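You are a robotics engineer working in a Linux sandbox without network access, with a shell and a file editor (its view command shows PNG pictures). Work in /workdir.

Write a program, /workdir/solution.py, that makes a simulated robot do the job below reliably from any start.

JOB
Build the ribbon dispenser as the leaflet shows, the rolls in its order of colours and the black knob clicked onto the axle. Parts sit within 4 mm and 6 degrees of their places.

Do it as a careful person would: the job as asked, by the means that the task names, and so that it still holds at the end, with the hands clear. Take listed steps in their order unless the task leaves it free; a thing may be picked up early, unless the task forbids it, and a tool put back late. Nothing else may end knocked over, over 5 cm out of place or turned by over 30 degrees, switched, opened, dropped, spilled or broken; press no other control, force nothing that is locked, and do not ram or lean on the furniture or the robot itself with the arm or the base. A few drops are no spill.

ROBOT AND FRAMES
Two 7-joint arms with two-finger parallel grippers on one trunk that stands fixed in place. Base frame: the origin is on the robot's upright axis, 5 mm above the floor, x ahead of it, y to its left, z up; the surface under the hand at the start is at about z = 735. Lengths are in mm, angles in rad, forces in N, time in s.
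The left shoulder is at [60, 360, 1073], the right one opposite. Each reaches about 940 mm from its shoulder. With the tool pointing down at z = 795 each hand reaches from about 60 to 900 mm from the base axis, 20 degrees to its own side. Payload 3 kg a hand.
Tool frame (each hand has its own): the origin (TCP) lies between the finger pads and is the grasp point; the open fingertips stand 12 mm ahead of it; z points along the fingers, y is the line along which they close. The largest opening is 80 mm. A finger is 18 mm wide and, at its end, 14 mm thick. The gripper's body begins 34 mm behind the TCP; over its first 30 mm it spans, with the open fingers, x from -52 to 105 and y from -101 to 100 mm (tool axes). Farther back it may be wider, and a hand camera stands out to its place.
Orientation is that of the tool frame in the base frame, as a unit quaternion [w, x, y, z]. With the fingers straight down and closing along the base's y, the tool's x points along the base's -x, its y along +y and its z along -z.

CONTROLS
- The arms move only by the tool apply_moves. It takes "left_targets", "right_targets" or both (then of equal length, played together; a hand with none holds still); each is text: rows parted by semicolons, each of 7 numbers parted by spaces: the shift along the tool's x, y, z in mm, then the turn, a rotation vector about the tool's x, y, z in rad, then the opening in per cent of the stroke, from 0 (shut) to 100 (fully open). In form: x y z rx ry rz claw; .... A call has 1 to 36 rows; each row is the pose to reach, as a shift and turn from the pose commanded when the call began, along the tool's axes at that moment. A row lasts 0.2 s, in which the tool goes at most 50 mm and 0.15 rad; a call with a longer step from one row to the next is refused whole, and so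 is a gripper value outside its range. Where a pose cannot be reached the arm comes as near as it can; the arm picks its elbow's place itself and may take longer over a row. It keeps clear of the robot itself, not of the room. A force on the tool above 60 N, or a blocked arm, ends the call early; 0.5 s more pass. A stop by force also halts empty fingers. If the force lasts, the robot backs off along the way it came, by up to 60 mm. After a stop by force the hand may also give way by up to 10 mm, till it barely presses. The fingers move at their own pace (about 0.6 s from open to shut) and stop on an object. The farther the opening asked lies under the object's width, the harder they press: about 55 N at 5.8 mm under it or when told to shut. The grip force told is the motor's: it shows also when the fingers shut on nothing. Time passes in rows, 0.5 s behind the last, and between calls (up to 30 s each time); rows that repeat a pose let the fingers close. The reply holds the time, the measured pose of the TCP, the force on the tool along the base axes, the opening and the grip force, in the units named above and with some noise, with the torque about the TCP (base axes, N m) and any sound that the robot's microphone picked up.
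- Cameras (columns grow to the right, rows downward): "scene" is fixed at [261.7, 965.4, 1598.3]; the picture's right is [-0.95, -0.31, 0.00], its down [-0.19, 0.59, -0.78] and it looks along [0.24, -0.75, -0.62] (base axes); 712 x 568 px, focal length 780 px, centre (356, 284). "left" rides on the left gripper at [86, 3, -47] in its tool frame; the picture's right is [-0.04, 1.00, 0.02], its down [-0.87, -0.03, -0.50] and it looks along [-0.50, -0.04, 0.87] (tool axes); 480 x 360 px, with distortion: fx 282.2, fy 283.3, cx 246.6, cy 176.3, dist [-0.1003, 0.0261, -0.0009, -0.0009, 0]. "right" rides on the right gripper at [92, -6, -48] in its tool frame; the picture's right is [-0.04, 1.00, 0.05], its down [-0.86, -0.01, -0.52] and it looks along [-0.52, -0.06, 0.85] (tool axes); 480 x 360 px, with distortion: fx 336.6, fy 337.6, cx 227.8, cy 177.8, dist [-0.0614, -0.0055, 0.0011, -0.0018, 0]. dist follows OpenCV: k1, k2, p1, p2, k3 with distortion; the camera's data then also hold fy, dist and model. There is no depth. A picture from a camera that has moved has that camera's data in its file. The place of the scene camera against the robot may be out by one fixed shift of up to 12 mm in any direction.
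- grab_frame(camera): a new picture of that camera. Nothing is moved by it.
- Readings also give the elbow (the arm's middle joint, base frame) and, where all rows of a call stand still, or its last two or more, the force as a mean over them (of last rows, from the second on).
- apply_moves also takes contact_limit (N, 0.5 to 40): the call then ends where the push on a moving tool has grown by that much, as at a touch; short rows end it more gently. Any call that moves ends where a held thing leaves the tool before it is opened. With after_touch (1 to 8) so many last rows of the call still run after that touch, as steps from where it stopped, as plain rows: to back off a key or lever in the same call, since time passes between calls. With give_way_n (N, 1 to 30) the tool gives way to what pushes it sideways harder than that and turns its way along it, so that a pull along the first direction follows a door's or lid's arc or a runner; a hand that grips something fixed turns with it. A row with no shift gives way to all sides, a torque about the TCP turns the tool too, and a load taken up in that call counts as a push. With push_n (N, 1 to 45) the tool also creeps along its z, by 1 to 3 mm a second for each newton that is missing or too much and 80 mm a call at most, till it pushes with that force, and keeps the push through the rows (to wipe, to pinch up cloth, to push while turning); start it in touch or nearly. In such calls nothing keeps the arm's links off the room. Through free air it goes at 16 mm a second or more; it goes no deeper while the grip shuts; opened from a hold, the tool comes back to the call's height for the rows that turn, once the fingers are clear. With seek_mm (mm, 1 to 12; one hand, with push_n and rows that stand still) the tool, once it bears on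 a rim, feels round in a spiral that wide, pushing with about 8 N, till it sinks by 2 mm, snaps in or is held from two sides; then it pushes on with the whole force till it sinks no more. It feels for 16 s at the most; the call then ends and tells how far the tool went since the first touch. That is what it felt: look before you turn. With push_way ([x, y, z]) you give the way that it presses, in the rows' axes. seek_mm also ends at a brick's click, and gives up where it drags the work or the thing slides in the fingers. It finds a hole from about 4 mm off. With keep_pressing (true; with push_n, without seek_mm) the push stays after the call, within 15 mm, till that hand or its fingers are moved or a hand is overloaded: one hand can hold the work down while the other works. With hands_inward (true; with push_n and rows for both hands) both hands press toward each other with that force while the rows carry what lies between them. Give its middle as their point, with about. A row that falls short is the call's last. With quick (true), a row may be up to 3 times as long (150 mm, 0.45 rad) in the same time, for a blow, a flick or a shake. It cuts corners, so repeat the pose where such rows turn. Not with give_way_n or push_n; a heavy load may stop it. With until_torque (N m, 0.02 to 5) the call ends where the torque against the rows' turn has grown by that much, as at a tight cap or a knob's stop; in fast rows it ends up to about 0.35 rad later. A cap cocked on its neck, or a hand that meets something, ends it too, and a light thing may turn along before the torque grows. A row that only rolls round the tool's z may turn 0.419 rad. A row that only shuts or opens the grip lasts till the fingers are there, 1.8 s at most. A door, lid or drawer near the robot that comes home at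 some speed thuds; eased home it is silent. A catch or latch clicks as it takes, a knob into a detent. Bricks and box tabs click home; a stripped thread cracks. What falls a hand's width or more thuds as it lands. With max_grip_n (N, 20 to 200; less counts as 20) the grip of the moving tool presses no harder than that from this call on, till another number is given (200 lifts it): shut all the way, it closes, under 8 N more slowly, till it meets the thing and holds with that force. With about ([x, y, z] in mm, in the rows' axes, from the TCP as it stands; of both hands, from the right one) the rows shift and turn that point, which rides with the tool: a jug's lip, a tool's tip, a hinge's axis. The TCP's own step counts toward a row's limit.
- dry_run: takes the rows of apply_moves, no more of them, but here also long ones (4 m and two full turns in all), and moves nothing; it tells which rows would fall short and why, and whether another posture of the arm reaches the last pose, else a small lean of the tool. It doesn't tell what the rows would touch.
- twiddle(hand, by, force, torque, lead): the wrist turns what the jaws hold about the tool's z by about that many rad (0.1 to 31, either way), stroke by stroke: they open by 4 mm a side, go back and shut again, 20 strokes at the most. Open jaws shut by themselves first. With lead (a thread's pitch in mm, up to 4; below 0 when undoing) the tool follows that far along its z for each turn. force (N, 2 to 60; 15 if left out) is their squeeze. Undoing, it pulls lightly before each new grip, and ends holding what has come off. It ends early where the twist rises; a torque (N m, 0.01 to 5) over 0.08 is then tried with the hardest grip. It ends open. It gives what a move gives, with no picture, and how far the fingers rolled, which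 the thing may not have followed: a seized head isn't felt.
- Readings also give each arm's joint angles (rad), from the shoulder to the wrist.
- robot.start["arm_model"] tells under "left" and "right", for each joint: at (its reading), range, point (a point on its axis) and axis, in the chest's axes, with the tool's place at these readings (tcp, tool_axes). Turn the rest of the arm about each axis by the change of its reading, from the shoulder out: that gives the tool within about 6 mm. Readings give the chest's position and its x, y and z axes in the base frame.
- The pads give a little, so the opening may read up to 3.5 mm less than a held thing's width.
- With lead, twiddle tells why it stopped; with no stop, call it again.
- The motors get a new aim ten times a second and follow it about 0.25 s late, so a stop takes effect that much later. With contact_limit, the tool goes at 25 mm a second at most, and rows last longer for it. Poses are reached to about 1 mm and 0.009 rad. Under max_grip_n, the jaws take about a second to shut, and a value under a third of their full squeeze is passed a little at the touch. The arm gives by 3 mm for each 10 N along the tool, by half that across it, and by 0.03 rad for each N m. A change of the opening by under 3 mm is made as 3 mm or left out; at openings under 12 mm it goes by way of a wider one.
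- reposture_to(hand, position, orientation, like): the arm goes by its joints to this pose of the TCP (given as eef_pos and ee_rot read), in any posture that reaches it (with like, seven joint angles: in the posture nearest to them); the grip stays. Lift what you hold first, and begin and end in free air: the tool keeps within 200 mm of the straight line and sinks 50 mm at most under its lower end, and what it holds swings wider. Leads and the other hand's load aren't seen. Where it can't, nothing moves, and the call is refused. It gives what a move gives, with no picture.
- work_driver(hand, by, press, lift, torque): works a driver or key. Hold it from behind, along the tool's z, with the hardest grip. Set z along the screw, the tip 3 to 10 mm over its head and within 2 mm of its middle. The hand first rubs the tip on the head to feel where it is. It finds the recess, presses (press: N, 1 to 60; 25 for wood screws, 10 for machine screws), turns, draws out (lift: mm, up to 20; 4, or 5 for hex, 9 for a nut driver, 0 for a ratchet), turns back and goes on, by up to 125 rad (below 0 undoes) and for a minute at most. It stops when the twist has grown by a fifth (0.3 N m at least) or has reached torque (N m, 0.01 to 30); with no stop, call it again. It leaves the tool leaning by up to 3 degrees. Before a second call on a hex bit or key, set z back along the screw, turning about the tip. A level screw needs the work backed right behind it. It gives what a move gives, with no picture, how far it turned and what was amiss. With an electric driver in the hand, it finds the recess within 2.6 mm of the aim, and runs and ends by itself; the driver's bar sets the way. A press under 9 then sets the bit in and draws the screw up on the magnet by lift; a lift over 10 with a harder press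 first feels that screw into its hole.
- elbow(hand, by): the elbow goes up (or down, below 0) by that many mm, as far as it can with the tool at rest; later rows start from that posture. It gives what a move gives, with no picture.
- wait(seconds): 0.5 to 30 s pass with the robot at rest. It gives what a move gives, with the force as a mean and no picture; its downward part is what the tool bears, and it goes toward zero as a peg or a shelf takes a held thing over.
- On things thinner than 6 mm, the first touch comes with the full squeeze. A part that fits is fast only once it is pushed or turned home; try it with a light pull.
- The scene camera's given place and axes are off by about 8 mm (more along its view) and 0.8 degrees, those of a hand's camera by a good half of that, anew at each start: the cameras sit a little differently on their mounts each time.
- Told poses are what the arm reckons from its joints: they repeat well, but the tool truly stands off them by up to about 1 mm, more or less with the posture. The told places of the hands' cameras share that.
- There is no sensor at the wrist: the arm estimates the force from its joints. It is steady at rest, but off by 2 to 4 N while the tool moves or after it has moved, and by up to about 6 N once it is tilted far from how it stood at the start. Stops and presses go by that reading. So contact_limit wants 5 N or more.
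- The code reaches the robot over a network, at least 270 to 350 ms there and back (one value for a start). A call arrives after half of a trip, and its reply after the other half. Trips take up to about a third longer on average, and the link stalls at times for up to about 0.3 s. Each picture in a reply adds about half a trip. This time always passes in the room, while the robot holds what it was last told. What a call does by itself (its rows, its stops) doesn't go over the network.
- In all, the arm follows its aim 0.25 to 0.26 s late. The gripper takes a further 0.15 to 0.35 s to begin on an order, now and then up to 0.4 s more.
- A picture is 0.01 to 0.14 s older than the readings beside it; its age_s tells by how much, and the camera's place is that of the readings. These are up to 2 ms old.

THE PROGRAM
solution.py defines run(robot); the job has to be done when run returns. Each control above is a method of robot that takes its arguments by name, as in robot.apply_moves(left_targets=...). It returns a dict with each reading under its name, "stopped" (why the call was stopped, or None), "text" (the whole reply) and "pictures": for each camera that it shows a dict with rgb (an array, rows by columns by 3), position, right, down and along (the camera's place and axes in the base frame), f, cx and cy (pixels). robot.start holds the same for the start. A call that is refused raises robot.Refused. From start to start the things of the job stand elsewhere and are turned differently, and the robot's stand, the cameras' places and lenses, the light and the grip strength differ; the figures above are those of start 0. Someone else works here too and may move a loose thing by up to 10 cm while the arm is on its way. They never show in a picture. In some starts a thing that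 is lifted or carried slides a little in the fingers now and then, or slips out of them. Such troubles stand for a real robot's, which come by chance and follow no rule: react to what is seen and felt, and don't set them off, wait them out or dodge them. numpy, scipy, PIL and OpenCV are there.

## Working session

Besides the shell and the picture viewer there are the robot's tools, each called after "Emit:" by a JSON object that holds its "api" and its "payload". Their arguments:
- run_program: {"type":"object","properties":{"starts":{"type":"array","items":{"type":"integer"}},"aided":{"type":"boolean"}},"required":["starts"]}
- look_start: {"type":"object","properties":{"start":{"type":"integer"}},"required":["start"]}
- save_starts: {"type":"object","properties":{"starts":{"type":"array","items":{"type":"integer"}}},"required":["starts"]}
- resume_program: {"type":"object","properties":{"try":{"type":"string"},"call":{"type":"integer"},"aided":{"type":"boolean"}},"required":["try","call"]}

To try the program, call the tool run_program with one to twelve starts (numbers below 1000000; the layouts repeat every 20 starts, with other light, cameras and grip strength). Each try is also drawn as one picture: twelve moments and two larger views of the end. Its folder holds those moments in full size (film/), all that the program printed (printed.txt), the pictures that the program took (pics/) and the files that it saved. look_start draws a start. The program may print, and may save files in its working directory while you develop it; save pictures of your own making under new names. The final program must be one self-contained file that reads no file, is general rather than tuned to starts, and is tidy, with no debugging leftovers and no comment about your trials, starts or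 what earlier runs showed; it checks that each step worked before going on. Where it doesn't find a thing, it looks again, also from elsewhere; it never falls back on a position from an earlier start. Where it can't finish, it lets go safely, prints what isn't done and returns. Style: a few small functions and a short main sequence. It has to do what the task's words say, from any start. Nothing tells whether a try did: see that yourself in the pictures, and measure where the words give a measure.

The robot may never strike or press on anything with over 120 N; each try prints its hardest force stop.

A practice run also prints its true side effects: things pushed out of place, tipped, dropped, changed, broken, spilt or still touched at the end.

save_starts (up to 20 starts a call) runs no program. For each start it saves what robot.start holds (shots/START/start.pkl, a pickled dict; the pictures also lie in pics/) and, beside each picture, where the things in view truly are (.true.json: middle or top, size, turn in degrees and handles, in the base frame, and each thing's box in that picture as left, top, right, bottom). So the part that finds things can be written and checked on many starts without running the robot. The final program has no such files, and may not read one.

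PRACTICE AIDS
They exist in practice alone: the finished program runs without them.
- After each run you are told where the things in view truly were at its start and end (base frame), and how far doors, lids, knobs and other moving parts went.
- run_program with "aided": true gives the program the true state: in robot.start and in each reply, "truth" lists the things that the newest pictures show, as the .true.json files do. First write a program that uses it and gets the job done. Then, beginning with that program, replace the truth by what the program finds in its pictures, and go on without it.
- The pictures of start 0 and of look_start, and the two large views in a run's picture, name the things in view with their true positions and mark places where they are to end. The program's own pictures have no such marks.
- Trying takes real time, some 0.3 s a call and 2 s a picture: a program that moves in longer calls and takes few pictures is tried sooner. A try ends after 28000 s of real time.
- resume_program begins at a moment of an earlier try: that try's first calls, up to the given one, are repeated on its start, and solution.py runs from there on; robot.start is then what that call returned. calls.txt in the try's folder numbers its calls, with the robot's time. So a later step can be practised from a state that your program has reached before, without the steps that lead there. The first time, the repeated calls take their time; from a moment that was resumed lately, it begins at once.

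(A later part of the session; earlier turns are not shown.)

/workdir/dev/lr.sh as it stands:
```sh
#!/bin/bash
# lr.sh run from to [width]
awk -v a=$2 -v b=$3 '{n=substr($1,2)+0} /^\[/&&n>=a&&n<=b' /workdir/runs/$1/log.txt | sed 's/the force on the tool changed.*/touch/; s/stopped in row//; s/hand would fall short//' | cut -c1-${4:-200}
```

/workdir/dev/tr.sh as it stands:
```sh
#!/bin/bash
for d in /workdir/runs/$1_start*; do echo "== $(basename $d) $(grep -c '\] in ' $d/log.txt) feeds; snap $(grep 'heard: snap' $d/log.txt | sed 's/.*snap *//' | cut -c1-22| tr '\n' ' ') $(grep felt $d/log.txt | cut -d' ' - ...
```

Emit:
{"api": "run_program", "payload": {"starts": [125,139,128,142,133,134], "aided": true}}

```text
start 125: the program ran to its end; ended at 1461 s after 722 calls; force stops 0; side effects: none; picture: runs/040_start125/film.png
truly, at the start (base frame, mm): ribbon dispenser base middle [599.0, 157.0, 753.0], turned -142.0 degrees; ribbon roll middle [650.0, 361.0, 770.0], turned 7.0 degrees; ribbon roll middle [532.0, 420.0, 770.0], turned 7.0 degrees; ribbon roll middle [538.0, 371.0, 770.0], turned 7.0 degrees; ribbon roll middle [637.0, 459.0, 770.0], turned 7.0 degrees; ribbon roll middle [525.0, 470.0, 770.0], turned 7.0 degrees; ribbon roll middle [644.0, 410.0, 770.0], turned 7.0 degrees; wooden cheek middle [704.0, -226.0, 784.0], turned 85.0 degrees; wooden cheek middle [723.0, -279.0, 784.0], turned 92.0 degrees; steel axle middle [615.0, -251.0, 755.0], turned -136.0 degrees; wooden rail middle [508.0, -119.0, 752.0], turned 83.0 degrees; black end knob middle [710.0, -178.0, 753.0], turned 59.0 degrees; parts board middle [641.0, -252.0, 748.0], turned -88.0 degrees; parts board middle [585.0, 415.0, 751.0], turned -83.0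 degrees
truly, at the end (base frame, mm): ribbon dispenser base middle [616.0, 15.0, 753.0], turned -90.0 degrees; ribbon roll middle [623.0, 76.0, 773.0], turned 0.0 degrees; ribbon roll middle [623.0, 52.0, 774.0], turned 0.0 degrees; ribbon roll middle [623.0, 27.0, 774.0], turned 0.0 degrees; ribbon roll middle [623.0, 2.0, 774.0], turned 0.0 degrees; ribbon roll middle [623.0, -22.0, 774.0], turned 0.0 degrees; ribbon roll middle [623.0, -48.0, 774.0], turned 0.0 degrees; wooden cheek middle [623.0, 97.0, 788.0], turned -90.0 degrees; wooden cheek middle [624.0, -67.0, 788.0], turned 90.0 degrees; steel axle middle [624.0, 14.0, 773.0], turned -180.0 degrees; wooden rail middle [624.0, 15.0, 823.0], turned 90.0 degrees; parts board middle [588.0, 415.0, 751.0], turned -83.0 degrees; parts board middle [641.0, -252.0, 748.0], turned -88.0 degrees
The ribbon dispenser is built.

start 139: the program ran to its end; ended at 1506 s after 767 calls; force stops 0; side effects: none; picture: runs/040_start139/film.png
truly, at the start (base frame, mm): ribbon dispenser base middle [756.0, 185.0, 760.0], turned -131.0 degrees; ribbon roll middle [796.0, 427.0, 777.0], turned -18.0 degrees; ribbon roll middle [686.0, 498.0, 777.0], turned -5.0 degrees; ribbon roll middle [798.0, 378.0, 777.0], turned -83.0 degrees; ribbon roll middle [687.0, 449.0, 777.0], turned 75.0 degrees; ribbon roll middle [795.0, 476.0, 777.0], turned 67.0 degrees; ribbon roll middle [688.0, 400.0, 777.0], turned 1.0 degrees; wooden cheek middle [892.0, -114.0, 791.0], turned 100.0 degrees; wooden cheek middle [899.0, -166.0, 791.0], turned 106.0 degrees; steel axle middle [789.0, -155.0, 762.0], turned -21.0 degrees; wooden rail middle [712.0, -177.0, 763.0], turned -113.0 degrees; black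 end knob middle [934.0, -210.0, 759.0], turned 44.0 degrees; parts board middle [814.0, -161.0, 755.0], turned -74.0 degrees
truly, at the end (base frame, mm): ribbon dispenser base middle [685.0, 65.0, 760.0], turned -85.0 degrees; ribbon roll middle [687.0, 127.0, 781.0], turned 5.0 degrees; ribbon roll middle [690.0, 102.0, 781.0], turned -175.0 degrees; ribbon roll middle [692.0, 77.0, 781.0], turned -175.0 degrees; ribbon roll middle [694.0, 52.0, 781.0], turned -175.0 degrees; ribbon roll middle [696.0, 29.0, 781.0], turned -175.0 degrees; ribbon roll middle [698.0, 4.0, 781.0], turned 5.0 degrees; wooden cheek middle [686.0, 146.0, 794.0], turned 95.0 degrees; wooden cheek middle [700.0, -15.0, 794.0], turned 95.0 degrees; steel axle middle [693.0, 64.0, 780.0], turned -175.0 degrees; wooden rail middle [693.0, 66.0, 829.0], turned 95.0 degrees
The ribbon dispenser is built.

start 128: the program ran to its end; ended at 2793 s after 1486 calls; force stops 0; side effects: none; picture: runs/040_start128/film.png
truly, at the start (base frame, mm): ribbon dispenser base middle [658.0, 66.0, 762.0], turned -150.0 degrees; ribbon roll middle [694.0, 290.0, 779.0], turned -35.0 degrees; ribbon roll middle [600.0, 385.0, 779.0], turned -16.0 degrees; ribbon roll middle [684.0, 241.0, 779.0], turned 109.0 degrees; ribbon roll middle [590.0, 336.0, 779.0], turned -16.0 degrees; ribbon roll middle [581.0, 287.0, 779.0], turned -18.0 degrees; ribbon roll middle [704.0, 339.0, 779.0], turned 171.0 degrees; wooden cheek middle [750.0, -119.0, 793.0], turned 103.0 degrees; wooden cheek middle [775.0, -170.0, 793.0], turned 107.0 degrees; steel axle middle [681.0, -188.0, 760.0], turned 39.0 degrees; wooden rail middle [547.0, -264.0, 760.0], turned 91.0 degrees; black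 end knob middle [625.0, -223.0, 761.0], turned 167.0 degrees; parts board middle [681.0, -184.0, 757.0], turned -77.0 degrees; parts board middle [640.0, 314.0, 760.0], turned -101.0 degrees; leaflet middle [967.0, 22.0, 880.0], turned -90.0 degrees
truly, at the end (base frame, mm): ribbon dispenser base middle [599.0, 103.0, 762.0], turned -75.0 degrees; ribbon roll middle [590.0, 165.0, 782.0], turned 15.0 degrees; ribbon roll middle [597.0, 140.0, 782.0], turned 15.0 degrees; ribbon roll middle [603.0, 117.0, 782.0], turned -165.0 degrees; ribbon roll middle [610.0, 92.0, 782.0], turned 15.0 degrees; ribbon roll middle [616.0, 69.0, 783.0], turned -165.0 degrees; ribbon roll middle [623.0, 45.0, 782.0], turned -165.0 degrees; wooden cheek middle [628.0, 26.0, 797.0], turned 105.0 degrees; wooden cheek middle [584.0, 184.0, 797.0], turned 105.0 degrees; steel axle middle [605.0, 104.0, 782.0], turned -165.0 degrees; wooden rail middle [547.0, -264.0, 760.0], turned 91.0 degrees; black end knob middle [579.0, 198.0, 782.0], turned -165.0 degrees; parts board middle [643.0, 329.0, 760.0], turned -103.0 degrees
Trying again, as the axle did not go in.
Trying again, as the knob is not where it was seen.
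Trying again, as the rail was not found.
Trying again, as the rail was not found.
Trying again, as the rail was not found.
Trying again, as the rail was not found.
Trying again, as the rail was not found.
Trying again, as the rail was not found.
Not finished, as the rail was not found. Not in place: rail.

start 142: the program ran to its end; ended at 1527 s after 737 calls; force stops 0; side effects: none; picture: runs/040_start142/film.png
truly, at the start (base frame, mm): ribbon dispenser base middle [712.0, 165.0, 763.0], turned 166.0 degrees; ribbon roll middle [738.0, 462.0, 781.0], turned 10.0 degrees; ribbon roll middle [750.0, 413.0, 781.0], turned -151.0 degrees; ribbon roll middle [637.0, 413.0, 781.0], turned 10.0 degrees; ribbon roll middle [648.0, 364.0, 781.0], turned 16.0 degrees; ribbon roll middle [625.0, 461.0, 781.0], turned -170.0 degrees; ribbon roll middle [761.0, 365.0, 781.0], turned -103.0 degrees; wooden cheek middle [813.0, -214.0, 795.0], turned 66.0 degrees; wooden cheek middle [782.0, -284.0, 795.0], turned 66.0 degrees; steel axle middle [699.0, -220.0, 767.0], turned 156.0 degrees; wooden rail middle [584.0, -151.0, 755.0], turned 67.0 degrees; black end knob middle [806.0, -173.0, 763.0], turned -153.0 degrees; parts board middle [691.0, 412.0, 761.0], turned -77.0 degrees; parts board middle [719.0, -225.0, 759.0], turned -114.0 degrees
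truly, at the end (base frame, mm): ribbon dispenser base middle [596.0, 96.0, 763.0], turned -90.0 degrees; ribbon roll middle [603.0, 158.0, 784.0], turned 0.0 degrees; ribbon roll middle [603.0, 133.0, 784.0], turned 0.0 degrees; ribbon roll middle [603.0, 108.0, 784.0], turned 0.0 degrees; ribbon roll middle [603.0, 83.0, 784.0], turned -180.0 degrees; ribbon roll middle [603.0, 59.0, 784.0], turned 0.0 degrees; ribbon roll middle [604.0, 34.0, 784.0], turned -180.0 degrees; wooden cheek middle [603.0, 178.0, 798.0], turned 90.0 degrees; wooden cheek middle [604.0, 13.0, 798.0], turned 90.0 degrees; steel axle middle [603.0, 94.0, 783.0], turned -180.0 degrees; wooden rail middle [604.0, 95.0, 833.0], turned 90.0 degrees; parts board middle [691.0, 412.0, 761.0], turned -77.0 degrees
Trying again, as no way was found to take the rail.
The ribbon dispenser is built.

start 133: the program ran to its end; ended at 1695 s after 853 calls; force stops 0; side effects: none; picture: runs/040_start133/film.png
truly, at the start (base frame, mm): ribbon dispenser base middle [774.0, -12.0, 758.0], turned -106.0 degrees; ribbon roll middle [618.0, 380.0, 774.0], turned -2.0 degrees; ribbon roll middle [715.0, 252.0, 774.0], turned 6.0 degrees; ribbon roll middle [614.0, 332.0, 774.0], turned -3.0 degrees; ribbon roll middle [610.0, 284.0, 774.0], turned -3.0 degrees; ribbon roll middle [718.0, 300.0, 774.0], turned -48.0 degrees; ribbon roll middle [722.0, 348.0, 774.0], turned 7.0 degrees; wooden cheek middle [758.0, -213.0, 788.0], turned 103.0 degrees; wooden cheek middle [775.0, -284.0, 788.0], turned 103.0 degrees; steel axle middle [667.0, -296.0, 756.0], turned 156.0 degrees; wooden rail middle [553.0, -248.0, 759.0], turned 114.0 degrees; black end knob middle [774.0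, -396.0, 752.0], turned -82.0 degrees; parts board middle [664.0, 316.0, 756.0], turned -94.0 degrees; parts board middle [692.0, -276.0, 753.0], turned -77.0 degrees
truly, at the end (base frame, mm): ribbon dispenser base middle [606.0, -7.0, 758.0], turned -90.0 degrees; ribbon roll middle [614.0, 53.0, 778.0], turned 0.0 degrees; ribbon roll middle [614.0, 29.0, 778.0], turned 0.0 degrees; ribbon roll middle [614.0, 5.0, 778.0], turned 0.0 degrees; ribbon roll middle [614.0, -19.0, 778.0], turned 0.0 degrees; ribbon roll middle [614.0, -43.0, 778.0], turned 0.0 degrees; ribbon roll middle [614.0, -67.0, 778.0], turned 0.0 degrees; wooden cheek middle [614.0, -85.0, 792.0], turned 90.0 degrees; wooden cheek middle [614.0, 73.0, 792.0], turned 90.0 degrees; steel axle middle [615.0, -7.0, 777.0], turned 180.0 degrees; wooden rail middle [614.0, -6.0, 825.0], turned 90.0 degrees; black end knob middle [615.0, 87.0, 777.0], turned 180.0 degrees; parts board middle [664.0, 316.0, 756.0], turned -94.0 degrees
Trying again, as the yellow roll did not go in.
Trying again, as the yellow roll did not go in.
The ribbon dispenser is built.

start 134: the program ran to its end; ended at 1405 s after 672 calls; force stops 0; side effects: none; picture: runs/040_start134/film.png
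truly, at the start (base frame, mm): ribbon dispenser base middle [778.0, -52.0, 757.0], turned -117.0 degrees; ribbon roll middle [697.0, 194.0, 775.0], turned -6.0 degrees; ribbon roll middle [814.0, 206.0, 775.0], turned 16.0 degrees; ribbon roll middle [820.0, 258.0, 775.0], turned -9.0 degrees; ribbon roll middle [703.0, 245.0, 775.0], turned 27.0 degrees; ribbon roll middle [808.0, 155.0, 775.0], turned -5.0 degrees; ribbon roll middle [708.0, 297.0, 775.0], turned -9.0 degrees; wooden cheek middle [862.0, -380.0, 789.0], turned 91.0 degrees; wooden cheek middle [862.0, -460.0, 789.0], turned 91.0 degrees; steel axle middle [757.0, -434.0, 761.0], turned -179.0 degrees; wooden rail middle [670.0, -447.0, 762.0], turned 88.0 degrees; black end knob middle [877.0, -546.0, 756.0], turned -16.0 degrees; parts board middle [756.0, 226.0, 755.0], turned -96.0 degrees; parts board middle [777.0, -431.0, 752.0], turned -89.0 degrees
truly, at the end (base frame, mm): ribbon dispenser base middle [697.0, -23.0, 757.0], turned -105.0 degrees; ribbon roll middle [722.0, 39.0, 779.0], turned -15.0 degrees; ribbon roll middle [715.0, 12.0, 779.0], turned -15.0 degrees; ribbon roll middle [708.0, -12.0, 779.0], turned -15.0 degrees; ribbon roll middle [701.0, -38.0, 779.0], turned -15.0 degrees; ribbon roll middle [695.0, -63.0, 779.0], turned -15.0 degrees; ribbon roll middle [688.0, -88.0, 779.0], turned -15.0 degrees; wooden cheek middle [727.0, 58.0, 793.0], turned 75.0 degrees; wooden cheek middle [683.0, -107.0, 793.0], turned 75.0 degrees; steel axle middle [704.0, -26.0, 778.0], turned 165.0 degrees; wooden rail middle [705.0, -24.0, 830.0], turned 75.0 degrees; black end knob middle [731.0, 72.0, 778.0], turned -15.0 degrees
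The ribbon dispenser is built.
```

```bash
cd /workdir; dev/tr.sh 040; grep -c ELBOW runs/040_*/log.txt; grep -n -i "rail" runs/040_start128/log.txt | cut -c1-170 | head -50
```

```text
== 040_start125 12 feeds; snap l[-2.1  20.6   1.2  -0  felt -0.07
== 040_start128 15 feeds; snap l[-8.9  31.4   0.6  -0  felt 0.43
[556 1129s] TROUBLE the axle did not go in
[665 1342s] TROUBLE the knob is not where it was seen
[882 1723s] TROUBLE the rail was not found
[970 1873s] TROUBLE the rail was not found
[1082 2072s] TROUBLE the rail was not found
[1170 2235s] TROUBLE the rail was not found
[1282 2431s] TROUBLE the rail was not found
[1370 2587s] TROUBLE the rail was not found
[1482 2780s] TROUBLE the rail was not found
== 040_start133 26 feeds; snap l[ 0.1  16.9   0.7   0  felt 0.51
[425 889s] TROUBLE the yellow roll did not go in
[484 1000s] TROUBLE the yellow roll did not go in
== 040_start134 12 feeds; snap l[ 7.7  32.7   1.4   0  felt -0.71
== 040_start139 12 feeds; snap l[-1.2  12.4   0.3  -0  felt -0.19
== 040_start142 12 feeds; snap l[-0.7  28.9  -3.5  -0  felt 0.15
[643 1329s] TROUBLE no way was found to take the rail
[672 1385s] nudge rail s0.99 e[0.4 0.3 0. ] [ 584.38 -150.7   770.47] [ 566.88 -120.39  770.47]
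runs/040_start125/log.txt:0
runs/040_start128/log.txt:3
runs/040_start133/log.txt:0
runs/040_start134/log.txt:0
runs/040_start139/log.txt:0
runs/040_start142/log.txt:0
17:[113 236s] find rail s0.95 e[ 0.5  0.5 -0.2] True 230 0.59 [ 547.5 -263.5  759.8] [-0.02  1.    0.04]
264:[820 1618s] find rail s0.35 e[117.7  29.6   7. ] False 25 0.01 [ 664.7 -234.4  767. ] [-0.9  -0.41 -0.12]
266:[831 1637s] find rail s0.45 e[188.4 139.6  -2. ] False 150 0.03 [ 735.4 -124.4  758. ] [-0.99 -0.17  0.03]
267:[858 1681s] find rail s0.61 e[ 30.  359.7   4.2] False 300 0.00 [577.   95.7 764.2] [ 0.26 -0.96 -0.  ]
268:[882 1723s] find rail s0.55 e[ 25.8 358.8   8.6] False 600 0.23 [572.8  94.8 768.6] [ 0.26 -0.96  0.01]
269:[882 1723s] TROUBLE the rail was not found
272:[908 1768s] find rail s0.37 e[96.3 12.4  1.1] False 25 0.01 [ 643.3 -251.6  761.1] [0.97 0.23 0.01]
274:[919 1786s] find rail s0.45 e[190.1 146.3  -2.4] False 150 0.04 [ 737.1 -117.7  757.6] [-0.98 -0.21 -0.01]
275:[946 1831s] find rail s0.52 e[ 21.2 366.9  13.2] False 300 0.24 [568.2 102.9 773.2] [ 0.29 -0.96 -0.06]
276:[970 1873s] find rail s0.55 e[ 24.7 363.6  10.1] False 600 0.24 [571.7  99.6 770.1] [-0.25  0.97 -0.05]
277:[970 1873s] TROUBLE the rail was not found
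281:[1020 1963s] find rail s0.38 e[58.6  5.9  2. ] False 25 0.01 [ 605.6 -258.1  762. ] [0.98 0.21 0.02]
283:[1031 1982s] find rail s0.47 e[185.5 134.4   6.1] False 150 0.06 [ 732.5 -129.6  766.1] [-0.99 -0.11 -0.04]
284:[1058 2027s] find rail s0.54 e[ 27.3 358.8   8.4] False 300 0.26 [574.3  94.8 768.4] [-0.26  0.96 -0.01]
285:[1082 2072s] find rail s0.65 e[148.2 594.7   3.8] False 600 0.15 [695.2 330.7 763.8] [ 0.24  0.97 -0.03]
286:[1082 2072s] TROUBLE the rail was not found
289:[1108 2119s] find rail s0.41 e[94.7 13.4  4.1] False 25 0.01 [ 641.7 -250.6  764.1] [-0.97 -0.22 -0.01]
291:[1119 2139s] find rail s0.41 e[103.9 125.7   3.1] False 150 0.05 [ 650.9 -138.3  763.1] [-0.99 -0.11 -0.06]
292:[1146 2187s] find rail s0.55 e[ 14.5 364.7   6.3] False 300 0.17 [561.5 100.7 766.3] [-0.27  0.96  0.  ]
293:[1170 2235s] find rail s0.55 e[ 23.7 620.1  10.1] False 600 0.21 [570.7 356.1 770.1] [0.2  0.98 0.03]
294:[1170 2235s] TROUBLE the rail was not found
297:[1220 2316s] find rail s0.35 e[99.2 18.6  3.4] False 25 0.02 [ 646.2 -245.4  763.4] [-0.95 -0.31 -0.  ]
299:[1231 2336s] find rail s0.47 e[186.2 138.2   4.2] False 150 0.04 [ 733.2 -125.8  764.2] [-0.99 -0.15 -0.01]
300:[1258 2385s] find rail s0.60 e[ 29.8 359.6   3.6] False 300 0.00 [576.8  95.6 763.6] [-0.27  0.96  0.  ]
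301:[1282 2431s] find rail s0.52 e[ 27.2 620.4   6. ] False 600 0.23 [574.2 356.4 766. ] [0.22 0.98 0.  ]
302:[1282 2431s] TROUBLE the rail was not found
305:[1308 2477s] find rail s0.34 e[98.5 15.4  3.1] False 25 0.02 [ 645.5 -248.6  763.1] [0.9  0.44 0.03]
307:[1319 2497s] find rail s0.43 e[186.4 137.6  -0.2] False 150 0.04 [ 733.4 -126.4  759.8] [-0.99 -0.14  0.04]
308:[1346 2543s] find rail s0.61 e[ 30.3 358.5   3.3] False 300 0.00 [577.3  94.5 763.3] [ 0.27 -0.96 -0.01]
309:[1370 2587s] find rail s0.63 e[ 29.  621.9   1.9] False 600 0.22 [576.  357.9 761.9] [ 0.22  0.97 -0.01]
310:[1370 2587s] TROUBLE the rail was not found
313:[1420 2670s] find rail s0.35 e[95.7 13.2  3. ] False 25 0.02 [ 642.7 -250.8  763. ] [ 0.98  0.2  -0.  ]
315:[1431 2690s] find rail s0.42 e[186.3 139.8   4.3] False 150 0.04 [ 733.3 -124.2  764.3] [-0.99 -0.13 -0.01]
316:[1458 2736s] find rail s0.54 e[ 28.6 357.7   5.6] False 300 0.27 [575.6  93.7 765.6] [-0.27  0.96  0.02]
317:[1482 2780s] find rail s0.58 e[ 29.5 622.6   0.5] False 600 0.21 [576.5 358.6 760.5] [ 0.22  0.98 -0.  ]
318:[1482 2780s] TROUBLE the rail was not found
```

```bash
cd /workdir && cat src/65_track.py src/60_survey.py; grep -n "board" runs/040_start128/log.txt | cut -c1-140 | head -60
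```

```text
# ---------------------------------------------------------------- keeping track of parts

# By how much a body may have moved: lying, along the room's axes; held, along the tool's.
NUDGED, PUSHED = (3, 3, 0.02, 2e-4, 2e-4, 0.03), (10, 10, 0.02, 2e-4, 2e-4, 0.1)
FIRM, SLID = (0.15, 0.15, 0.15, 0.003, 0.003, 0.003), (6, 0.1, 10, 0.002, 0.25, 0.002)


def follow(bench, body, views):
    """Fit a body near its supposed pose, or farther off if that is clearly better; false if it does not show."""
    before = body.pose
    pivot, near, far = (body.holder.pose, FIRM, SLID) if body.held else (shift(*before[:3, 3]), NUDGED, PUSHED)
    axes, origin = np.split((inv(before) @ pivot)[:3], [3], axis=1)
    about_pivot = np.block([[axes, np.cross(origin, axes, axis=0)], [0 * axes, axes]])
    spread = np.linspace(0.1, 1.2, 3000)[:, None] * far
    moves = np.array([twist(six) for six in np.random.default_rng(0).normal(0, spread)])
    locate(body, pivot @ moves @ inv(pivot) @ before, views, about_pivot * far, bench.things)
    least = 0.55 if body is bench.base else 0.4
    doubt = 0.1 + 0.15 * body.held * ramp(gap(pivot, body.pose @ inv(before) @ pivot)[0], 10, 25)
    trials = [(least, before), (body.support - doubt if body.support > 0.6 else 0, body.pose)]
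    body.pose = before
    fit({body: about_pivot * near}, views, bench.things)
    log("   follow", body, trials[1][0], between(before, trials[1][1]))
    borne_out, pose = max(*trials, (body.support, body.pose), key=lambda trial: trial[0])
    body.pose = before @ twist(between(before, pose) * [1, 1, 1, not body.round, 1, 1])
    return borne_out > least


def at_seat(bench, part, short):
    """The pose of a part that is so many mm short of its seat."""
    return bench.base.pose @ shift(*(-short * part.way_in)) @ part.seat


def shortfall(bench, part):
    return -between(at_seat(bench, part, 0), part.pose)[:3] @ part.way_in


def entered(bench, part):
    short = shortfall(bench, part)
    return part is not bench.base and abs(short) < part.lead and gap(at_seat(bench, part, short), part.pose)[0] < 10


def inspect(bench, part):
    """Look whether a part sits in its place, or else how far short of it; false if it is not in the dispenser."""
    shorts = np.unique(np.maximum(shortfall(bench, part) + np.arange(-16, 17, 4), 0))
    point, trials = carry(at_seat(bench, part, np.median(shorts)), part.landmark), []
    part.pass_to(bench.base)
    views = bench.look_around(bench.nearest(point), point, (-40, 40), 170, bench.besides(part))
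    if not follow(bench, bench.base, views):
        raise Trouble("the base is not where it was seen")
    for short, leeway, favour in [(0, np.diag(FIRM) * 2, 0.1), *[(short, LOOSE / 4, 0) for short in shorts]]:
        part.pose = at_seat(bench, part, short)
        fit({part: leeway}, views, bench.things, (4, 3, 2, 2))
        trials.append((part.support + favour - max(short - shorts[0], 0) / 200, part.pose))
    borne_out, part.pose = max(trials, key=lambda trial: trial[0])
    off = between(part.seat, part.offset) * [1, 1, 1, not part.round, 1, 1]
    log("check", part, bench.base.support, off, [round(float(t[0]), 2) for t in trials], views)
    seated = borne_out > 0.55 and np.linalg.norm(off[:3]) < 3.5 and np.degrees(np.linalg.norm(off[3:])) < 5.5
    part.offset, part.done = part.seat if seated else part.offset, seated and not part.needs_snap
    return borne_out > 0.55


def seek(bench, part):
    """Look closely at a part: where it was thought to be first, then farther and farther off."""
    def found_from(distance, radius):
        spot = np.r_[carry(part.pose, 0.4 * part.landmark)[:2], bench.table + 25]
        views = bench.look_around(bench.nearest(spot), spot, (-75, 0, 75), distance, bench.besides(part))
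        for board in bench.boards:
            if np.linalg.norm(board.pose[:3, 3] - spot) < 200:
                follow(bench, board, views)
        return find(bench, part, views, radius, part.rests)

    part.pass_to(None)
    if not found_from(180, 25):
        for radius in (0, 300, 600):
            if (not radius or find(bench, part, sweep(bench, radius / 8), radius, part.rests)) and found_from(290, 150):
                break
        else:
            raise Trouble(f"the {part.name} was not found")
        found_from(180, 25)
    if isinstance(part, Knob) and hole_is_behind(bench, part):
        part.pose = part.pose @ HALF_TURN
    part.settle(bench.relief(part))


def hole_is_behind(bench, knob):
    """Look at one end of the knob; true if its hole is at the other end than supposed."""
    axis, centre = knob.pose[:3, 0], knob.pose[:3, 3]
    view = bench.look(bench.nearest(centre), centre, [e * axis - 1.1 * Z for e in BOTH], past=bench.besides(knob))
    end = np.sign((view.pose[:3, 3] - centre) @ axis)
    rings = [carry(knob.pose @ spin, bench.scale * np.array([(8.5 * end, 2, 0), (8.5 * end, 7, 0)])) for spin in SPINS]
    middle, around = view.image.mean(2)[view.index(view.project(rings))].T
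    log("   hole", end, unit(view.pose[:3, 3] - centre) @ axis, middle.min() / np.median(around))
    return (middle.min() < 0.6 * np.median(around)) != (end > 0)


def find_again(bench, part):
    if not part.held and not (entered(bench, part) and inspect(bench, part)):
        seek(bench, part)


def take_stock(bench):
    """Look over the whole table, and find anew whatever is no longer where it was."""
    views = sweep(bench)
    for thing in bench.things:
        if not thing.held and thing is not bench.base and support(thing, views, bench.things) < 0.3:
            with contextlib.suppress(Trouble):
                find_again(bench, thing) if isinstance(thing, Part) else find_fixture(bench, thing, views)


# ---------------------------------------------------------------- finding things

OVERVIEWS = ((450, 365, 1100, 5), (640, 365, 1060, 10), (640, 110, 1060, 10), (560, 60, 1060, -25), (450, 110, 1100, 5))
FAR_OFF, GIVING_WAY = 1000, 0.6
PRINTED_ROLLS = np.linspace([(26.5, 208.5, 0), (26.5, 77.5, 0)], [(70.8, 198.7, 0), (71, 66.5, 0)], 6)


def sweep(bench, aside=0):
    """Pictures of the whole table from high above."""
    views = []
    bench.park(*bench.arms)
    for arm in bench.arms:
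        for x, y, z, lean in () if bench.load(arm) else OVERVIEWS:
            arm.go(shift(x - aside / 2, y * arm.sign, z) @ aimed(arm.sign * aside * (y - 200) / 600, lean))
            views.append(bench.picture(arm))
        bench.park(arm)
    return views


def find(bench, body, views, radius, rests=(SAME,), heights=(0, 6, 6, 12)):
    """Search the views for a body within a radius of where it was thought to be; true if the match is sound."""
    count, random = int(np.clip(0.7 * radius ** 2 * len(rests), 3000, 150000)), np.random.default_rng(0)
    ground = Relief([] if isinstance(body, Base) else bench.besides(body), bench.table + min(heights))
    before, seeds = body.pose, np.array(rests)[random.integers(len(rests), size=count)]
    seeds[:, :3, :3] = Rotation.from_rotvec(random.uniform(0, 2 * np.pi, (count, 1)) * Z).as_matrix() @ seeds[:, :3, :3]
    seeds[:, :2, 3] = before[:2, 3] + random.uniform(-radius, radius, (count, 2))
    seeds[:, 2, 3] = bench.table + random.choice(heights, count) - (seeds[:, 2, :3] @ body.shape.corners.T).min(1)
    seeds[:, 2, 3] -= ground.misfit(seeds, body.shape, 11)
    for view in views:
        view.explain(bench.besides(body))
    locate(body, seeds, views, body.leeway, bench.things, ground)
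    sound = body.support + body.score > 0.82 and body.support * body.score > 0.14
    log("find", body, sound, radius, views)
    if not sound:
        body.pose = before
    elif body not in bench.things:
        bench.things.append(body)
    return sound


def find_fixture(bench, body, views, heights=(0,)):
    """Find one of the large things, looking again from elsewhere if need be."""
    for aside in (0, 60, 120):
        if find(bench, body, sweep(bench, aside) if aside else views, 300 + aside, heights=heights):
            return body
    raise Trouble(f"the {body.name} was not found")


def find_walls(bench, views):
    """Find the table's edge on each side, well beyond the things on it; a wall is taken to stand there."""
    corners = np.vstack([thing.corners for thing in bench.things if thing is not bench.leaflet])
    for arm in bench.arms:
        lines = [shift(700, y * arm.sign, bench.table) @ turn(Z, angle)
                 for y in range(FAR_OFF, 480, -3) for angle in np.linspace(-12, 12, 49)]
        lines = [line for line in lines if (arm.sign * carry(inv(line), corners)[:, 1]).max() < -140] or lines[:1]
        points, sums = np.array([carry(line, np.c_[-200:301:10] * X) for line in lines]), np.zeros((2, len(lines)))
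        for view in views:
            pixels = view.project(points)
            at = view.index(pixels)
            edge = view.edge_maps[1][(direction_of(np.gradient(pixels, axis=1)), *at)]
            sums += (edge * view.usable[at]).sum(1), view.usable[at].sum(1)
        arm.wall = lines[np.argmax(np.maximum(sums[0] / (sums[1] + 15), 0.4))]
        log("wall", arm.wall[1, 3], heading(arm.wall[:, 0]), (sums[0] / (sums[1] + 15)).max())


def measure_base(bench, views):
    """Find the base and the leaflet; the base tells the table's height, the kit's size and the cameras' errors."""
    scale = 0.96
    rough = find_fixture(bench, Fixture("base", base_shape().scaled(scale), MIDDLE), views, range(-15, 25))
    bench.table, centre = rough.pose[2, 3], rough.pose[:3, 3]
    bench.leaflet = Fixture("leaflet", leaflet_shape(), MIDDLE + 300 * X)
    find_fixture(bench, bench.leaflet, views[3::5], (-12, -6, 0, 6))
    find_walls(bench, views)
    views = [view for view in views if view.shows(centre)]
    for arm in bench.arms:
        views += bench.look_around(arm, centre, (-90, -30, 30, 90), 170, slant=42)
        views += bench.look_around(arm, centre, (80, 0, -80), 170, slant=15)
    scale *= calibrate(rough, views)
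    if rough.support < 0.7:
        raise Trouble("the pictures of the base do not agree")
    with contextlib.suppress(Trouble):
        rough.pose = shift(z=feel_height(bench, rough.pose @ shift(0, -44 * scale, FLOOR_Z * scale))) @ rough.pose
        scale *= fit({rough: GROUNDED}, views, reaches=(4, 3, 3, 2, 2), calibrate=True)
    bench.base = bench.things[0] = Base(scale)
    bench.base.pose, bench.table, bench.scale = rough.pose, rough.pose[2, 3], scale


def feel_height(bench, spot):
    """How much higher than it was seen a level spot lies, from a light touch of the shut fingers."""
    arm = bench.nearest(spot[:3, 3])
    tool = min((spot @ shift(z=FINGERTIP) @ aimed(yaw) for yaw in (-90, 90)), key=arm.strain)
    bench.park(bench.other(arm))
    hover(bench, arm, tool)
    rises = []
    for limit in (6, 7, 9):
        arm.opening = 0
        arm.move(shift(z=8) @ tool, stride=0.4, contact_limit=TOUCH)
        touched = not arm.move(shift(z=-8) @ tool, stride=0.03, contact_limit=limit)
        rise = arm.pose[2, 3] - tool[2, 3] - GIVING_WAY
        arm.move(bench.above(tool))
        arm.opening = STROKE
        log("felt", rise)
        if touched and (abs(rise) < 3.5 or any(abs(rise - earlier) < 0.6 for earlier in rises)):
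            return rise
        rises.append(rise)
    raise Trouble("the base was not felt where it was seen")


def survey(bench):
    """Find the things on the table; returns the parts in the order in which the leaflet adds them."""
    bench.things = []
    for arm in bench.arms:
        arm.camera.error, arm.missed = np.zeros(6), []
    views = sweep(bench)
    measure_base(bench, views)
    scale = bench.scale
    bench.boards = [find_fixture(bench, Fixture("board", shape.scaled(scale), MIDDLE + 300 * side * Y), views)
                    for shape, side in ((roll_board_shape(), 1), (parts_board_shape(), -1))]
    find_walls(bench, views)
    rolls = [Roll(scale, colour, pocket) for pocket, colour in enumerate(read_leaflet(bench, views))]
    cheeks, rest = [Cheek(scale, end) for end in BOTH], [Axle(scale), Knob(scale), Rail(scale)]
    for board, parts in zip(bench.boards, (rolls, rest[::-1] + cheeks)):
        find_on_board(bench, board, parts, views)
    return cheeks + rolls[::-1] + rest


def find_on_board(bench, board, parts, views):
    centre = board.pose[:3, 3]
    views = [view for view in views if view.shows(centre)][:2]
    for yaws in ((-60, 0, 60), (-110, -30, 30, 110)):
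        missing = [part for part in parts if part not in bench.things]
        close = bench.look_around(bench.nearest(centre), centre, yaws, 290) if missing else []
        for part in missing:
            part.holder, part.offset = board, SAME
            if find(bench, part, close + views, 230, part.rests[:1]):
                part.settle(bench.relief(part))


def read_leaflet(bench, views):
    """The colours of the rolls from left to right, once two close pictures agree on them."""
    fit({bench.leaflet: LOOSE}, views)
    orders = []
    for arm, slant in itertools.chain(zip(bench.arms, (0, 0)), zip(bench.arms, (0.4, -0.4))):
        sheet = bench.leaflet.pose @ SHEET
        bench.park(bench.other(arm))
        view = bench.look(arm, carry(sheet, (50, 160, 0)), [slant * sheet[:3, 0] - sheet[:3, 2]], 270)
        orders.append(printed_order(view, sheet))
        if orders.count(orders[-1]) > 1:
            return orders[-1]
    raise Trouble("the leaflet's order of colours could not be read")


def printed_order(view, sheet):
    readings = []
    for du, dv in itertools.product(range(-3, 4), (-2, 0, 2)):
        pixels = np.float32(view.project(carry(sheet @ shift(du, dv), PRINTED_ROLLS)))
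        hue = cv2.cvtColor(cv2.remap(view.image, pixels, None, cv2.INTER_LINEAR), cv2.COLOR_RGB2HSV)[..., 0]
        misfit = np.transpose([np.minimum(hue_match(hue, name), 60).sum(1) for name in HUES])
        pockets, colours = linear_sum_assignment(misfit)
        readings.append((misfit[pockets, colours].sum(), list(colours)))
    return min(readings)[1]


7:[81 150s] find board s0.69 True 300 0.54 [639.9 313.4 747.4] [-0.19 -0.98  0.  ]
8:[81 150s] find board s0.74 True 300 0.57 [ 681.2 -183.2  748. ] [ 0.22 -0.97  0.  ]
35:[167 358s]    follow board s0.96 0.86 [-0.4  0.3 -0.  -0.   0.  -0.1]
52:[212 450s]    follow board s0.95 0.85 [-0.1 -0.1 -0.  -0.   0.   0. ]
69:[256 539s]    follow board s0.95 0.85 [-0.2 -0.1 -0.   0.  -0.   0. ]
84:[296 620s]    follow board s0.94 0.84 [ 0.2  0.  -0.   0.  -0.  -0.1]
99:[335 706s]    follow board s0.93 0.83 [-0.2  0.5 -0.   0.  -0.   0.1]
114:[372 777s]    follow board s0.96 0.86 [ 0.2  1.   0.  -0.  -0.   0. ]
129:[408 845s]    follow board s0.91 0.81 [-0.4  0.1 -0.  -0.   0.   0.1]
144:[445 917s]    follow board s0.95 0.86 [ 0.2  1.1  0.   0.  -0.  -0.1]
160:[483 989s]    follow board s0.96 0.86 [ 0.1 -0.1 -0.   0.   0.   0.1]
167:[510 1043s]    follow board s0.95 0.85 [ 0.6  0.2 -0.   0.   0.   0. ]
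214:[634 1281s]    follow board s0.96 0 [-159.7    5.4   -0.     0.     0.    -0.6]
216:[645 1301s]    follow board s0.92 0 [-156.6   -2.9   -0.    -0.    -0.    -0.6]
227:[718 1428s]    follow board s0.96 0 [45.4 -1.9  0.   0.  -0.   2.9]
235:[753 1499s]    follow board s0.96 0 [68.8  1.1  0.   0.  -0.   2.3]
263:[820 1618s]    follow board s0.93 0 [40.2 -5.8  0.   0.   0.   6. ]
265:[831 1637s]    follow board s0.92 0 [-57.8  -9.2   0.    0.    0.    7.5]
271:[908 1768s]    follow board s0.93 0 [33.1  2.  -0.   0.   0.   9.7]
273:[919 1786s]    follow board s0.93 0 [-53.4  -7.2   0.   -0.   -0.    6.7]
279:[1009 1940s] find board s0.81 True 300 0.54 [643.1 329.4 747.7] [-0.22 -0.98  0.  ]
280:[1020 1963s]    follow board s0.93 0 [44.4 -6.6  0.   0.   0.   2.9]
282:[1031 1982s]    follow board s0.93 0 [44.2 -1.2 -0.   0.  -0.   1.5]
288:[1108 2119s]    follow board s0.93 0 [41.8 -3.2  0.  -0.  -0.  14.3]
290:[1119 2139s]    follow board s0.93 0 [-158.5   -5.1   -0.    -0.    -0.     1. ]
296:[1220 2316s]    follow board s0.93 0 [31.2  2.4 -0.   0.   0.   9.2]
298:[1231 2336s]    follow board s0.92 0 [-157.8   -4.7   -0.    -0.    -0.     0.6]
304:[1308 2477s]    follow board s0.92 0 [34.4 -2.9  0.   0.   0.   7.5]
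306:[1319 2497s]    follow board s0.93 0 [-55.3  -8.    0.    0.    0.    7.1]
312:[1420 2670s]    follow board s0.93 0 [-118.    54.    -0.     0.    -0.   -17.2]
314:[1431 2690s]    follow board s0.93 0 [-56.4  -7.5  -0.    0.   -0.    6.7]
```

```bash
cd /workdir && dev/lr.sh 040_start128 520 830 170; ls runs/040_start128 | grep -E "^f8[0-9][0-9]"
```

```text
[525 1071s]    follow axle s0.65 e[0.  0.5 0.6] 0.65 [ 12.5   0.2 -55.9   0.1 -21.9  -0.1]
[525 1071s] grip axle s0.65 e[0.  0.5 0.6] [-0. -0.  0. -0. -0. -0.] 1 20.20
[533 1087s]    follow base s0.85 e[ 0.4 -0.4  0.1] 0.76 [ 0.4  0.1 -0.   0.  -0.   0.1]
[533 1087s] sight base s0.85 e[ 0.4 -0.4  0.1] [ 0.4  0.1 -0.  -0.   0.   0.1]
[533 1087s]    follow axle s0.91 e[ 0.3 -0.9  0.6] 0.82 [ 0.3  0.1 -0.7 -0.  -0.6 -0.1]
[533 1087s] grip axle s0.91 e[ 0.3 -0.9  0.6] [-0.  -0.1 -0.3  0.  -0.2  0.1] 3 20.20
[537 1098s]    at [197.7   0.9   0.6   0.2   0.   -0.2]
[540 1101s]    follow base s0.60 e[  2.7 -10.4   0.1] 0.76 [-14.    0.   -0.    0.    0.    0.1]
[540 1101s] in [186.2  -1.3   0.4   0.1  -0.1  -0.2] base s0.60 e[-0.1  0.2  0.1]
[542 1106s]    at [197.4   2.9  -0.5   0.1  -0.1  -0.2]
[545 1109s]    follow base s0.59 e[  4.  -13.9   0.1] 0.80 [-13.9   0.   -0.    0.    0.    0.3]
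[545 1109s] in [186.4  -0.9   0.9   0.2   0.1  -0.5] base s0.59 e[ 0.3 -0.4  0.1]
[547 1114s]    at [197.5  -1.   -1.7   0.1  -0.   -0. ]
[550 1117s]    follow base s0.55 e[  4.5 -14.8   0.1] 0.79 [-13.4  -0.2   0.    0.   -0.    0.1]
[550 1117s] in [186.5  -1.4  -1.5   0.1  -0.   -0.1] base s0.55 e[ 0.6 -0.5  0.1]
[552 1122s]    at [197.9  -1.    1.5   0.1  -0.   -0.1]
[555 1125s]    follow base s0.62 e[  4.3 -15.4   0.1] 0.81 [-13.4  -2.2  -0.   -0.    0.    0.4]
[555 1125s] in [186.2  -0.2   1.1   0.1  -0.1  -0.5] base s0.62 e[-0.1 -0.2  0.1]
[556 1129s] TROUBLE the axle did not go in
[572 1152s] find base s0.85 e[-0.2 -0.2 -0.1] True 25 0.30 [607.1 100.8 747.6] [ 0.27 -0.96  0.  ]
[576 1163s] checkpoint
[576 1163s] plan axle w20 r(682,-365,937 y0 l-0 d538 r-44)>r(637,-5,788 y-254 l-25 d581 r48)
[581 1171s]    follow axle s0.60 e[-0.1  0.   3.4] 0.46 [ 13.1   0.2 -46.3  -0.  -12.5  -0.1]
[581 1171s] grip axle s0.60 e[-0.1  0.   3.4] [ 0. -0. -0.  0.  0. -0.] 1 20.20
[590 1191s]    follow base s0.87 e[ 0.4 -0.7  1.9] 0.77 [ 0.6  0.4 -0.   0.   0.   0.1]
[590 1191s] sight base s0.87 e[ 0.4 -0.7  1.9] [ 0.6  0.4 -0.   0.   0.   0.1]
[590 1191s]    follow axle s0.66 e[ 0.7 -0.2  3.3] 0.70 [ 0.4 -0.  -2.6 -0.  -1.9  0. ]
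[590 1191s] grip axle s0.66 e[ 0.4 -0.7  0.7] [ 0.4 -0.  -2.6  0.  -1.9  0. ] 3 20.20
[594 1203s]    at [197.1  -0.3  -0.7  -0.2  -0.   -0.3]
[597 1206s]    follow base s0.89 e[0.  0.4 1.9] 0.79 [-1.1 -0.  -0.  -0.   0.  -0.1]
[597 1206s] in [173.4  -0.1  -0.2  -0.2  -0.   -0.2] base s0.89 e[0.  0.4 1.9]
[600 1221s]    at [32.3 -0.2  0.4 -0.2 -0.  -0.2]
[603 1223s]    follow base s0.86 e[0.5 0.8 1.8] 0.72 [-0.4  0.  -0.   0.   0.   0. ]
[603 1223s] in [15.8 -1.9 -0.  -0.1  0.  -0.3] base s0.86 e[0.5 0.8 1.8]
[609 1238s] backed [0.74 0.51 0.33]
[611 1238s]    follow base s0.78 e[0.  0.1 1.8] 0.68 [-1.7 -1.1 -0.   0.  -0.  -0. ]
[621 1258s]    follow base s0.86 e[-0.6 -0.8  1.8] 0.76 [ 0.8 -0.9 -0.  -0.  -0.  -0.1]
[621 1258s] check axle s0.16 e[-0.1 -0.4  2.1] 0.86 [-0.1 -0.1 -0.2 -0.   0.3 -0.3] [1.03, 0.94, 0.38, 0.32, 0.23, 0.08]
[624 1268s] checkpoint
[634 1281s]    follow board s0.96 0 [-159.7    5.4   -0.     0.     0.    -0.6]
[634 1281s] find knob s0.75 e[ 0.2  0.8 -1.9] False 25 0.10 [ 625.2 -222.2  759.1] [-0. -0.  1.]
[645 1301s]    follow board s0.92 0 [-156.6   -2.9   -0.    -0.    -0.    -0.6]
[645 1301s] find knob s0.58 e[-145.4  -44.3   -5.8] True 150 0.28 [ 479.6 -267.3  755.2] [1.   0.05 0.01]
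[656 1322s] find knob s0.36 e[-168.4 -104.5   15.4] False 25 0.17 [ 456.6 -327.5  776.4] [-1.    0.05 -0.05]
[660 1330s]    hole -1.00 -0.53 0.99
[660 1330s] plan knob w21 r(476,-267,762 y-177 l0 d354 r125)>r(618,-97,768 y-240 l-0 d538 r50) via
[665 1342s]    follow knob s0.30 e[-144.   -43.3   -3.8] 0 [-24.5  62.9   0.    0.   -0.    5.9]
[665 1342s] pick knob s0.30 e[-145.4  -44.3   -3.8] (0.00 0.00)
[665 1342s] TROUBLE the knob is not where it was seen
[682 1370s] find base s0.86 e[-0.1 -0.4 -0.2] True 25 0.30 [606.3 102.7 747.5] [ 0.27 -0.96  0.  ]
[695 1391s] find knob s0.26 e[-162.6  -65.5   -3.7] False 25 0.17 [ 462.4 -288.5  757.3] [-0.02  1.   -0.07]
[706 1409s] find knob s0.96 e[ 1.5  0.8 -0.6] True 150 0.48 [ 626.5 -222.2  760.4] [-0.  0. -1.]
[718 1428s]    follow board s0.96 0 [45.4 -1.9  0.   0.  -0.   2.9]
[718 1428s] find knob s0.78 e[ 0.3  0.7 -2.2] True 25 0.19 [ 625.3 -222.3  758.8] [0.01 0.   1.  ]
[723 1442s]    hole 1.00 0.99 1.00
[727 1450s] checkpoint
[727 1450s] plan knob w21 r(625,-222,768 y-58 l48 d583 r-96)>r(563,-50,762 y0 l-25 d462 r-93) via
[731 1459s]    follow knob s0.90 e[-0.4  0.3 -0.2] 0 [-0.  -3.2 -4.2  1.8 -0.   0. ]
[731 1459s] pick knob s0.90 e[-0.4  0.3 -0.2] (0.83 0.00)
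[740 1476s] grip knob s0.90 e[-0.3  0.8 -0. ] 19.70
[753 1499s]    follow board s0.96 0 [68.8  1.1  0.   0.  -0.   2.3]
[753 1499s] find knob s0.82 e[-0.6  0.9 -1.5] True 25 0.47 [567.4 -47.1 756.5] [ 1.   -0.   -0.03]
[757 1508s]    hole -1.00 -0.56 0.91
[757 1508s] plan knob w21 l(564,-47,763 y-0 l-25 d520 r102)>l(579,201,789 y-74 l-25 d429 r-34)
[762 1518s]    follow knob s0.87 e[-1.3  0.4  0.1] 0.77 [-0.8 -0.4  0.  -0.   0.  -1.2]
[762 1518s] pick knob s0.87 e[-1.3  0.4  0.1] (0.86 0.41)
[770 1534s] grip knob s0.87 e[0.1 0.3 0. ] 20.00
[777 1546s]    follow base s0.93 e[-0.7 -0.2  1.8] 0 [ 10.5 -52.6   0.   -0.    0.    0.3]
[777 1546s] sight base s0.93 e[-0.7 -0.2  1.8] [-0.4 -0.6 -0.   0.  -0.  -0.1]
[777 1546s] grip knob s0.87 e[-0.6  1.   0.7] 20.00
[781 1559s] backed [0.74 0.51 0.33]
[782 1560s]    at [-21.3   0.1   0.6   0.2   0.1   0.1]
[785 1562s]    follow base s0.67 e[ 0.7 -1.5  1.8] 0 [122.4  25.2  -0.    0.    0.   10.1]
[785 1562s] in [-1.2  0.1 -0.6  0.   0.2  0.1] base s0.67 e[ 0.7 -1.5  1.8]
[786 1566s]    squeeze 1.50 [-3.7, 10.7, 1.3] [3.3, -10.1, -1.1] [-0.8  0.2 -0.9  0.1  0.3  0.2] 0
[787 1567s]    squeeze 3.00 [-2.9, 12.7, 0.3] [3.6, -11.6, -1.4] [-0.5  0.2 -0.8  0.1  0.3  0.2] 0
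[788 1568s]    squeeze 4.50 [-4.0, 15.7, 0.3] [4.3, -13.5, -1.1] [-0.4  0.5 -0.6  0.   0.4  0.4] 0
[789 1570s]    squeeze 6.00 [-4.8, 17.4, 0.3] [4.9, -17.1, -0.8] [ 0.1  0.9 -1.   0.1  0.5  0.5] 0
[790 1571s]    squeeze 7.50 [-5.5, 21.0, 0.9] [5.5, -19.9, -0.8] [ 1.1  1.3 -0.7  0.1  0.5  0.4] 0
[791 1572s]    squeeze 9.00 [-6.5, 22.9, 0.6] [6.2, -22.5, -0.2] [ 1.2  1.8 -0.7  0.1  0.7  0.5] 0
[792 1573s]    squeeze 10.50 [-7.6, 26.7, 0.6] [7.5, -25.0, -0.8] [ 1.9  2.  -0.8  0.   0.8  0.4] 0
[793 1575s]    squeeze 12.00 [-7.7, 28.6, 0.6] [8.2, -27.9, -1.2] [ 2.3  1.9 -0.8 -0.   0.8  0.5] 0
[794 1576s]    move: {} heard: snap l[-8.9  31.4   0.6  -0.02  0.07  0.23][582. 198. 788.] r[  8.7  -30.7   -1.2   -0.11  -0.08  -0.19][641. -11. 788.]
[794 1576s]    squeeze 13.50 [-8.9, 31.4, 0.6] [8.7, -30.7, -1.2] [ 3.1  2.6 -0.6  0.1  0.7  0.7] 1
[795 1577s]    squeeze 0 [-1.6, 6.3, 1.0] [2.6, -7.9, -0.7] [-0.2  0.4 -0.4  0.1  0.2  0.3] 1
[806 1597s]    follow base s0.85 e[-0.4  0.1  1.7] 0.75 [-1.5  0.3 -0.   0.  -0.  -0.4]
[806 1597s] check knob s0.28 e[ 0.   0.7 -0. ] 0.85 [-1.5 -1.2 -2.2 -0.  -1.7 -1.9] [0.54, 0.39, 0.38, 0.62, 0.29, 0.18, 0.2]
[809 1606s] checkpoint
[820 1618s]    follow board s0.93 0 [40.2 -5.8  0.   0.   0.   6. ]
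[820 1618s] find rail s0.35 e[117.7  29.6   7. ] False 25 0.01 [ 664.7 -234.4  767. ] [-0.9  -0.41 -0.12]
f806_check_knob.jpg
f806_follow_base.jpg
f820_find_rail.jpg
f831_find_rail.jpg
f858_find_rail.jpg
f882_find_rail.jpg
f895_find_base.jpg
```

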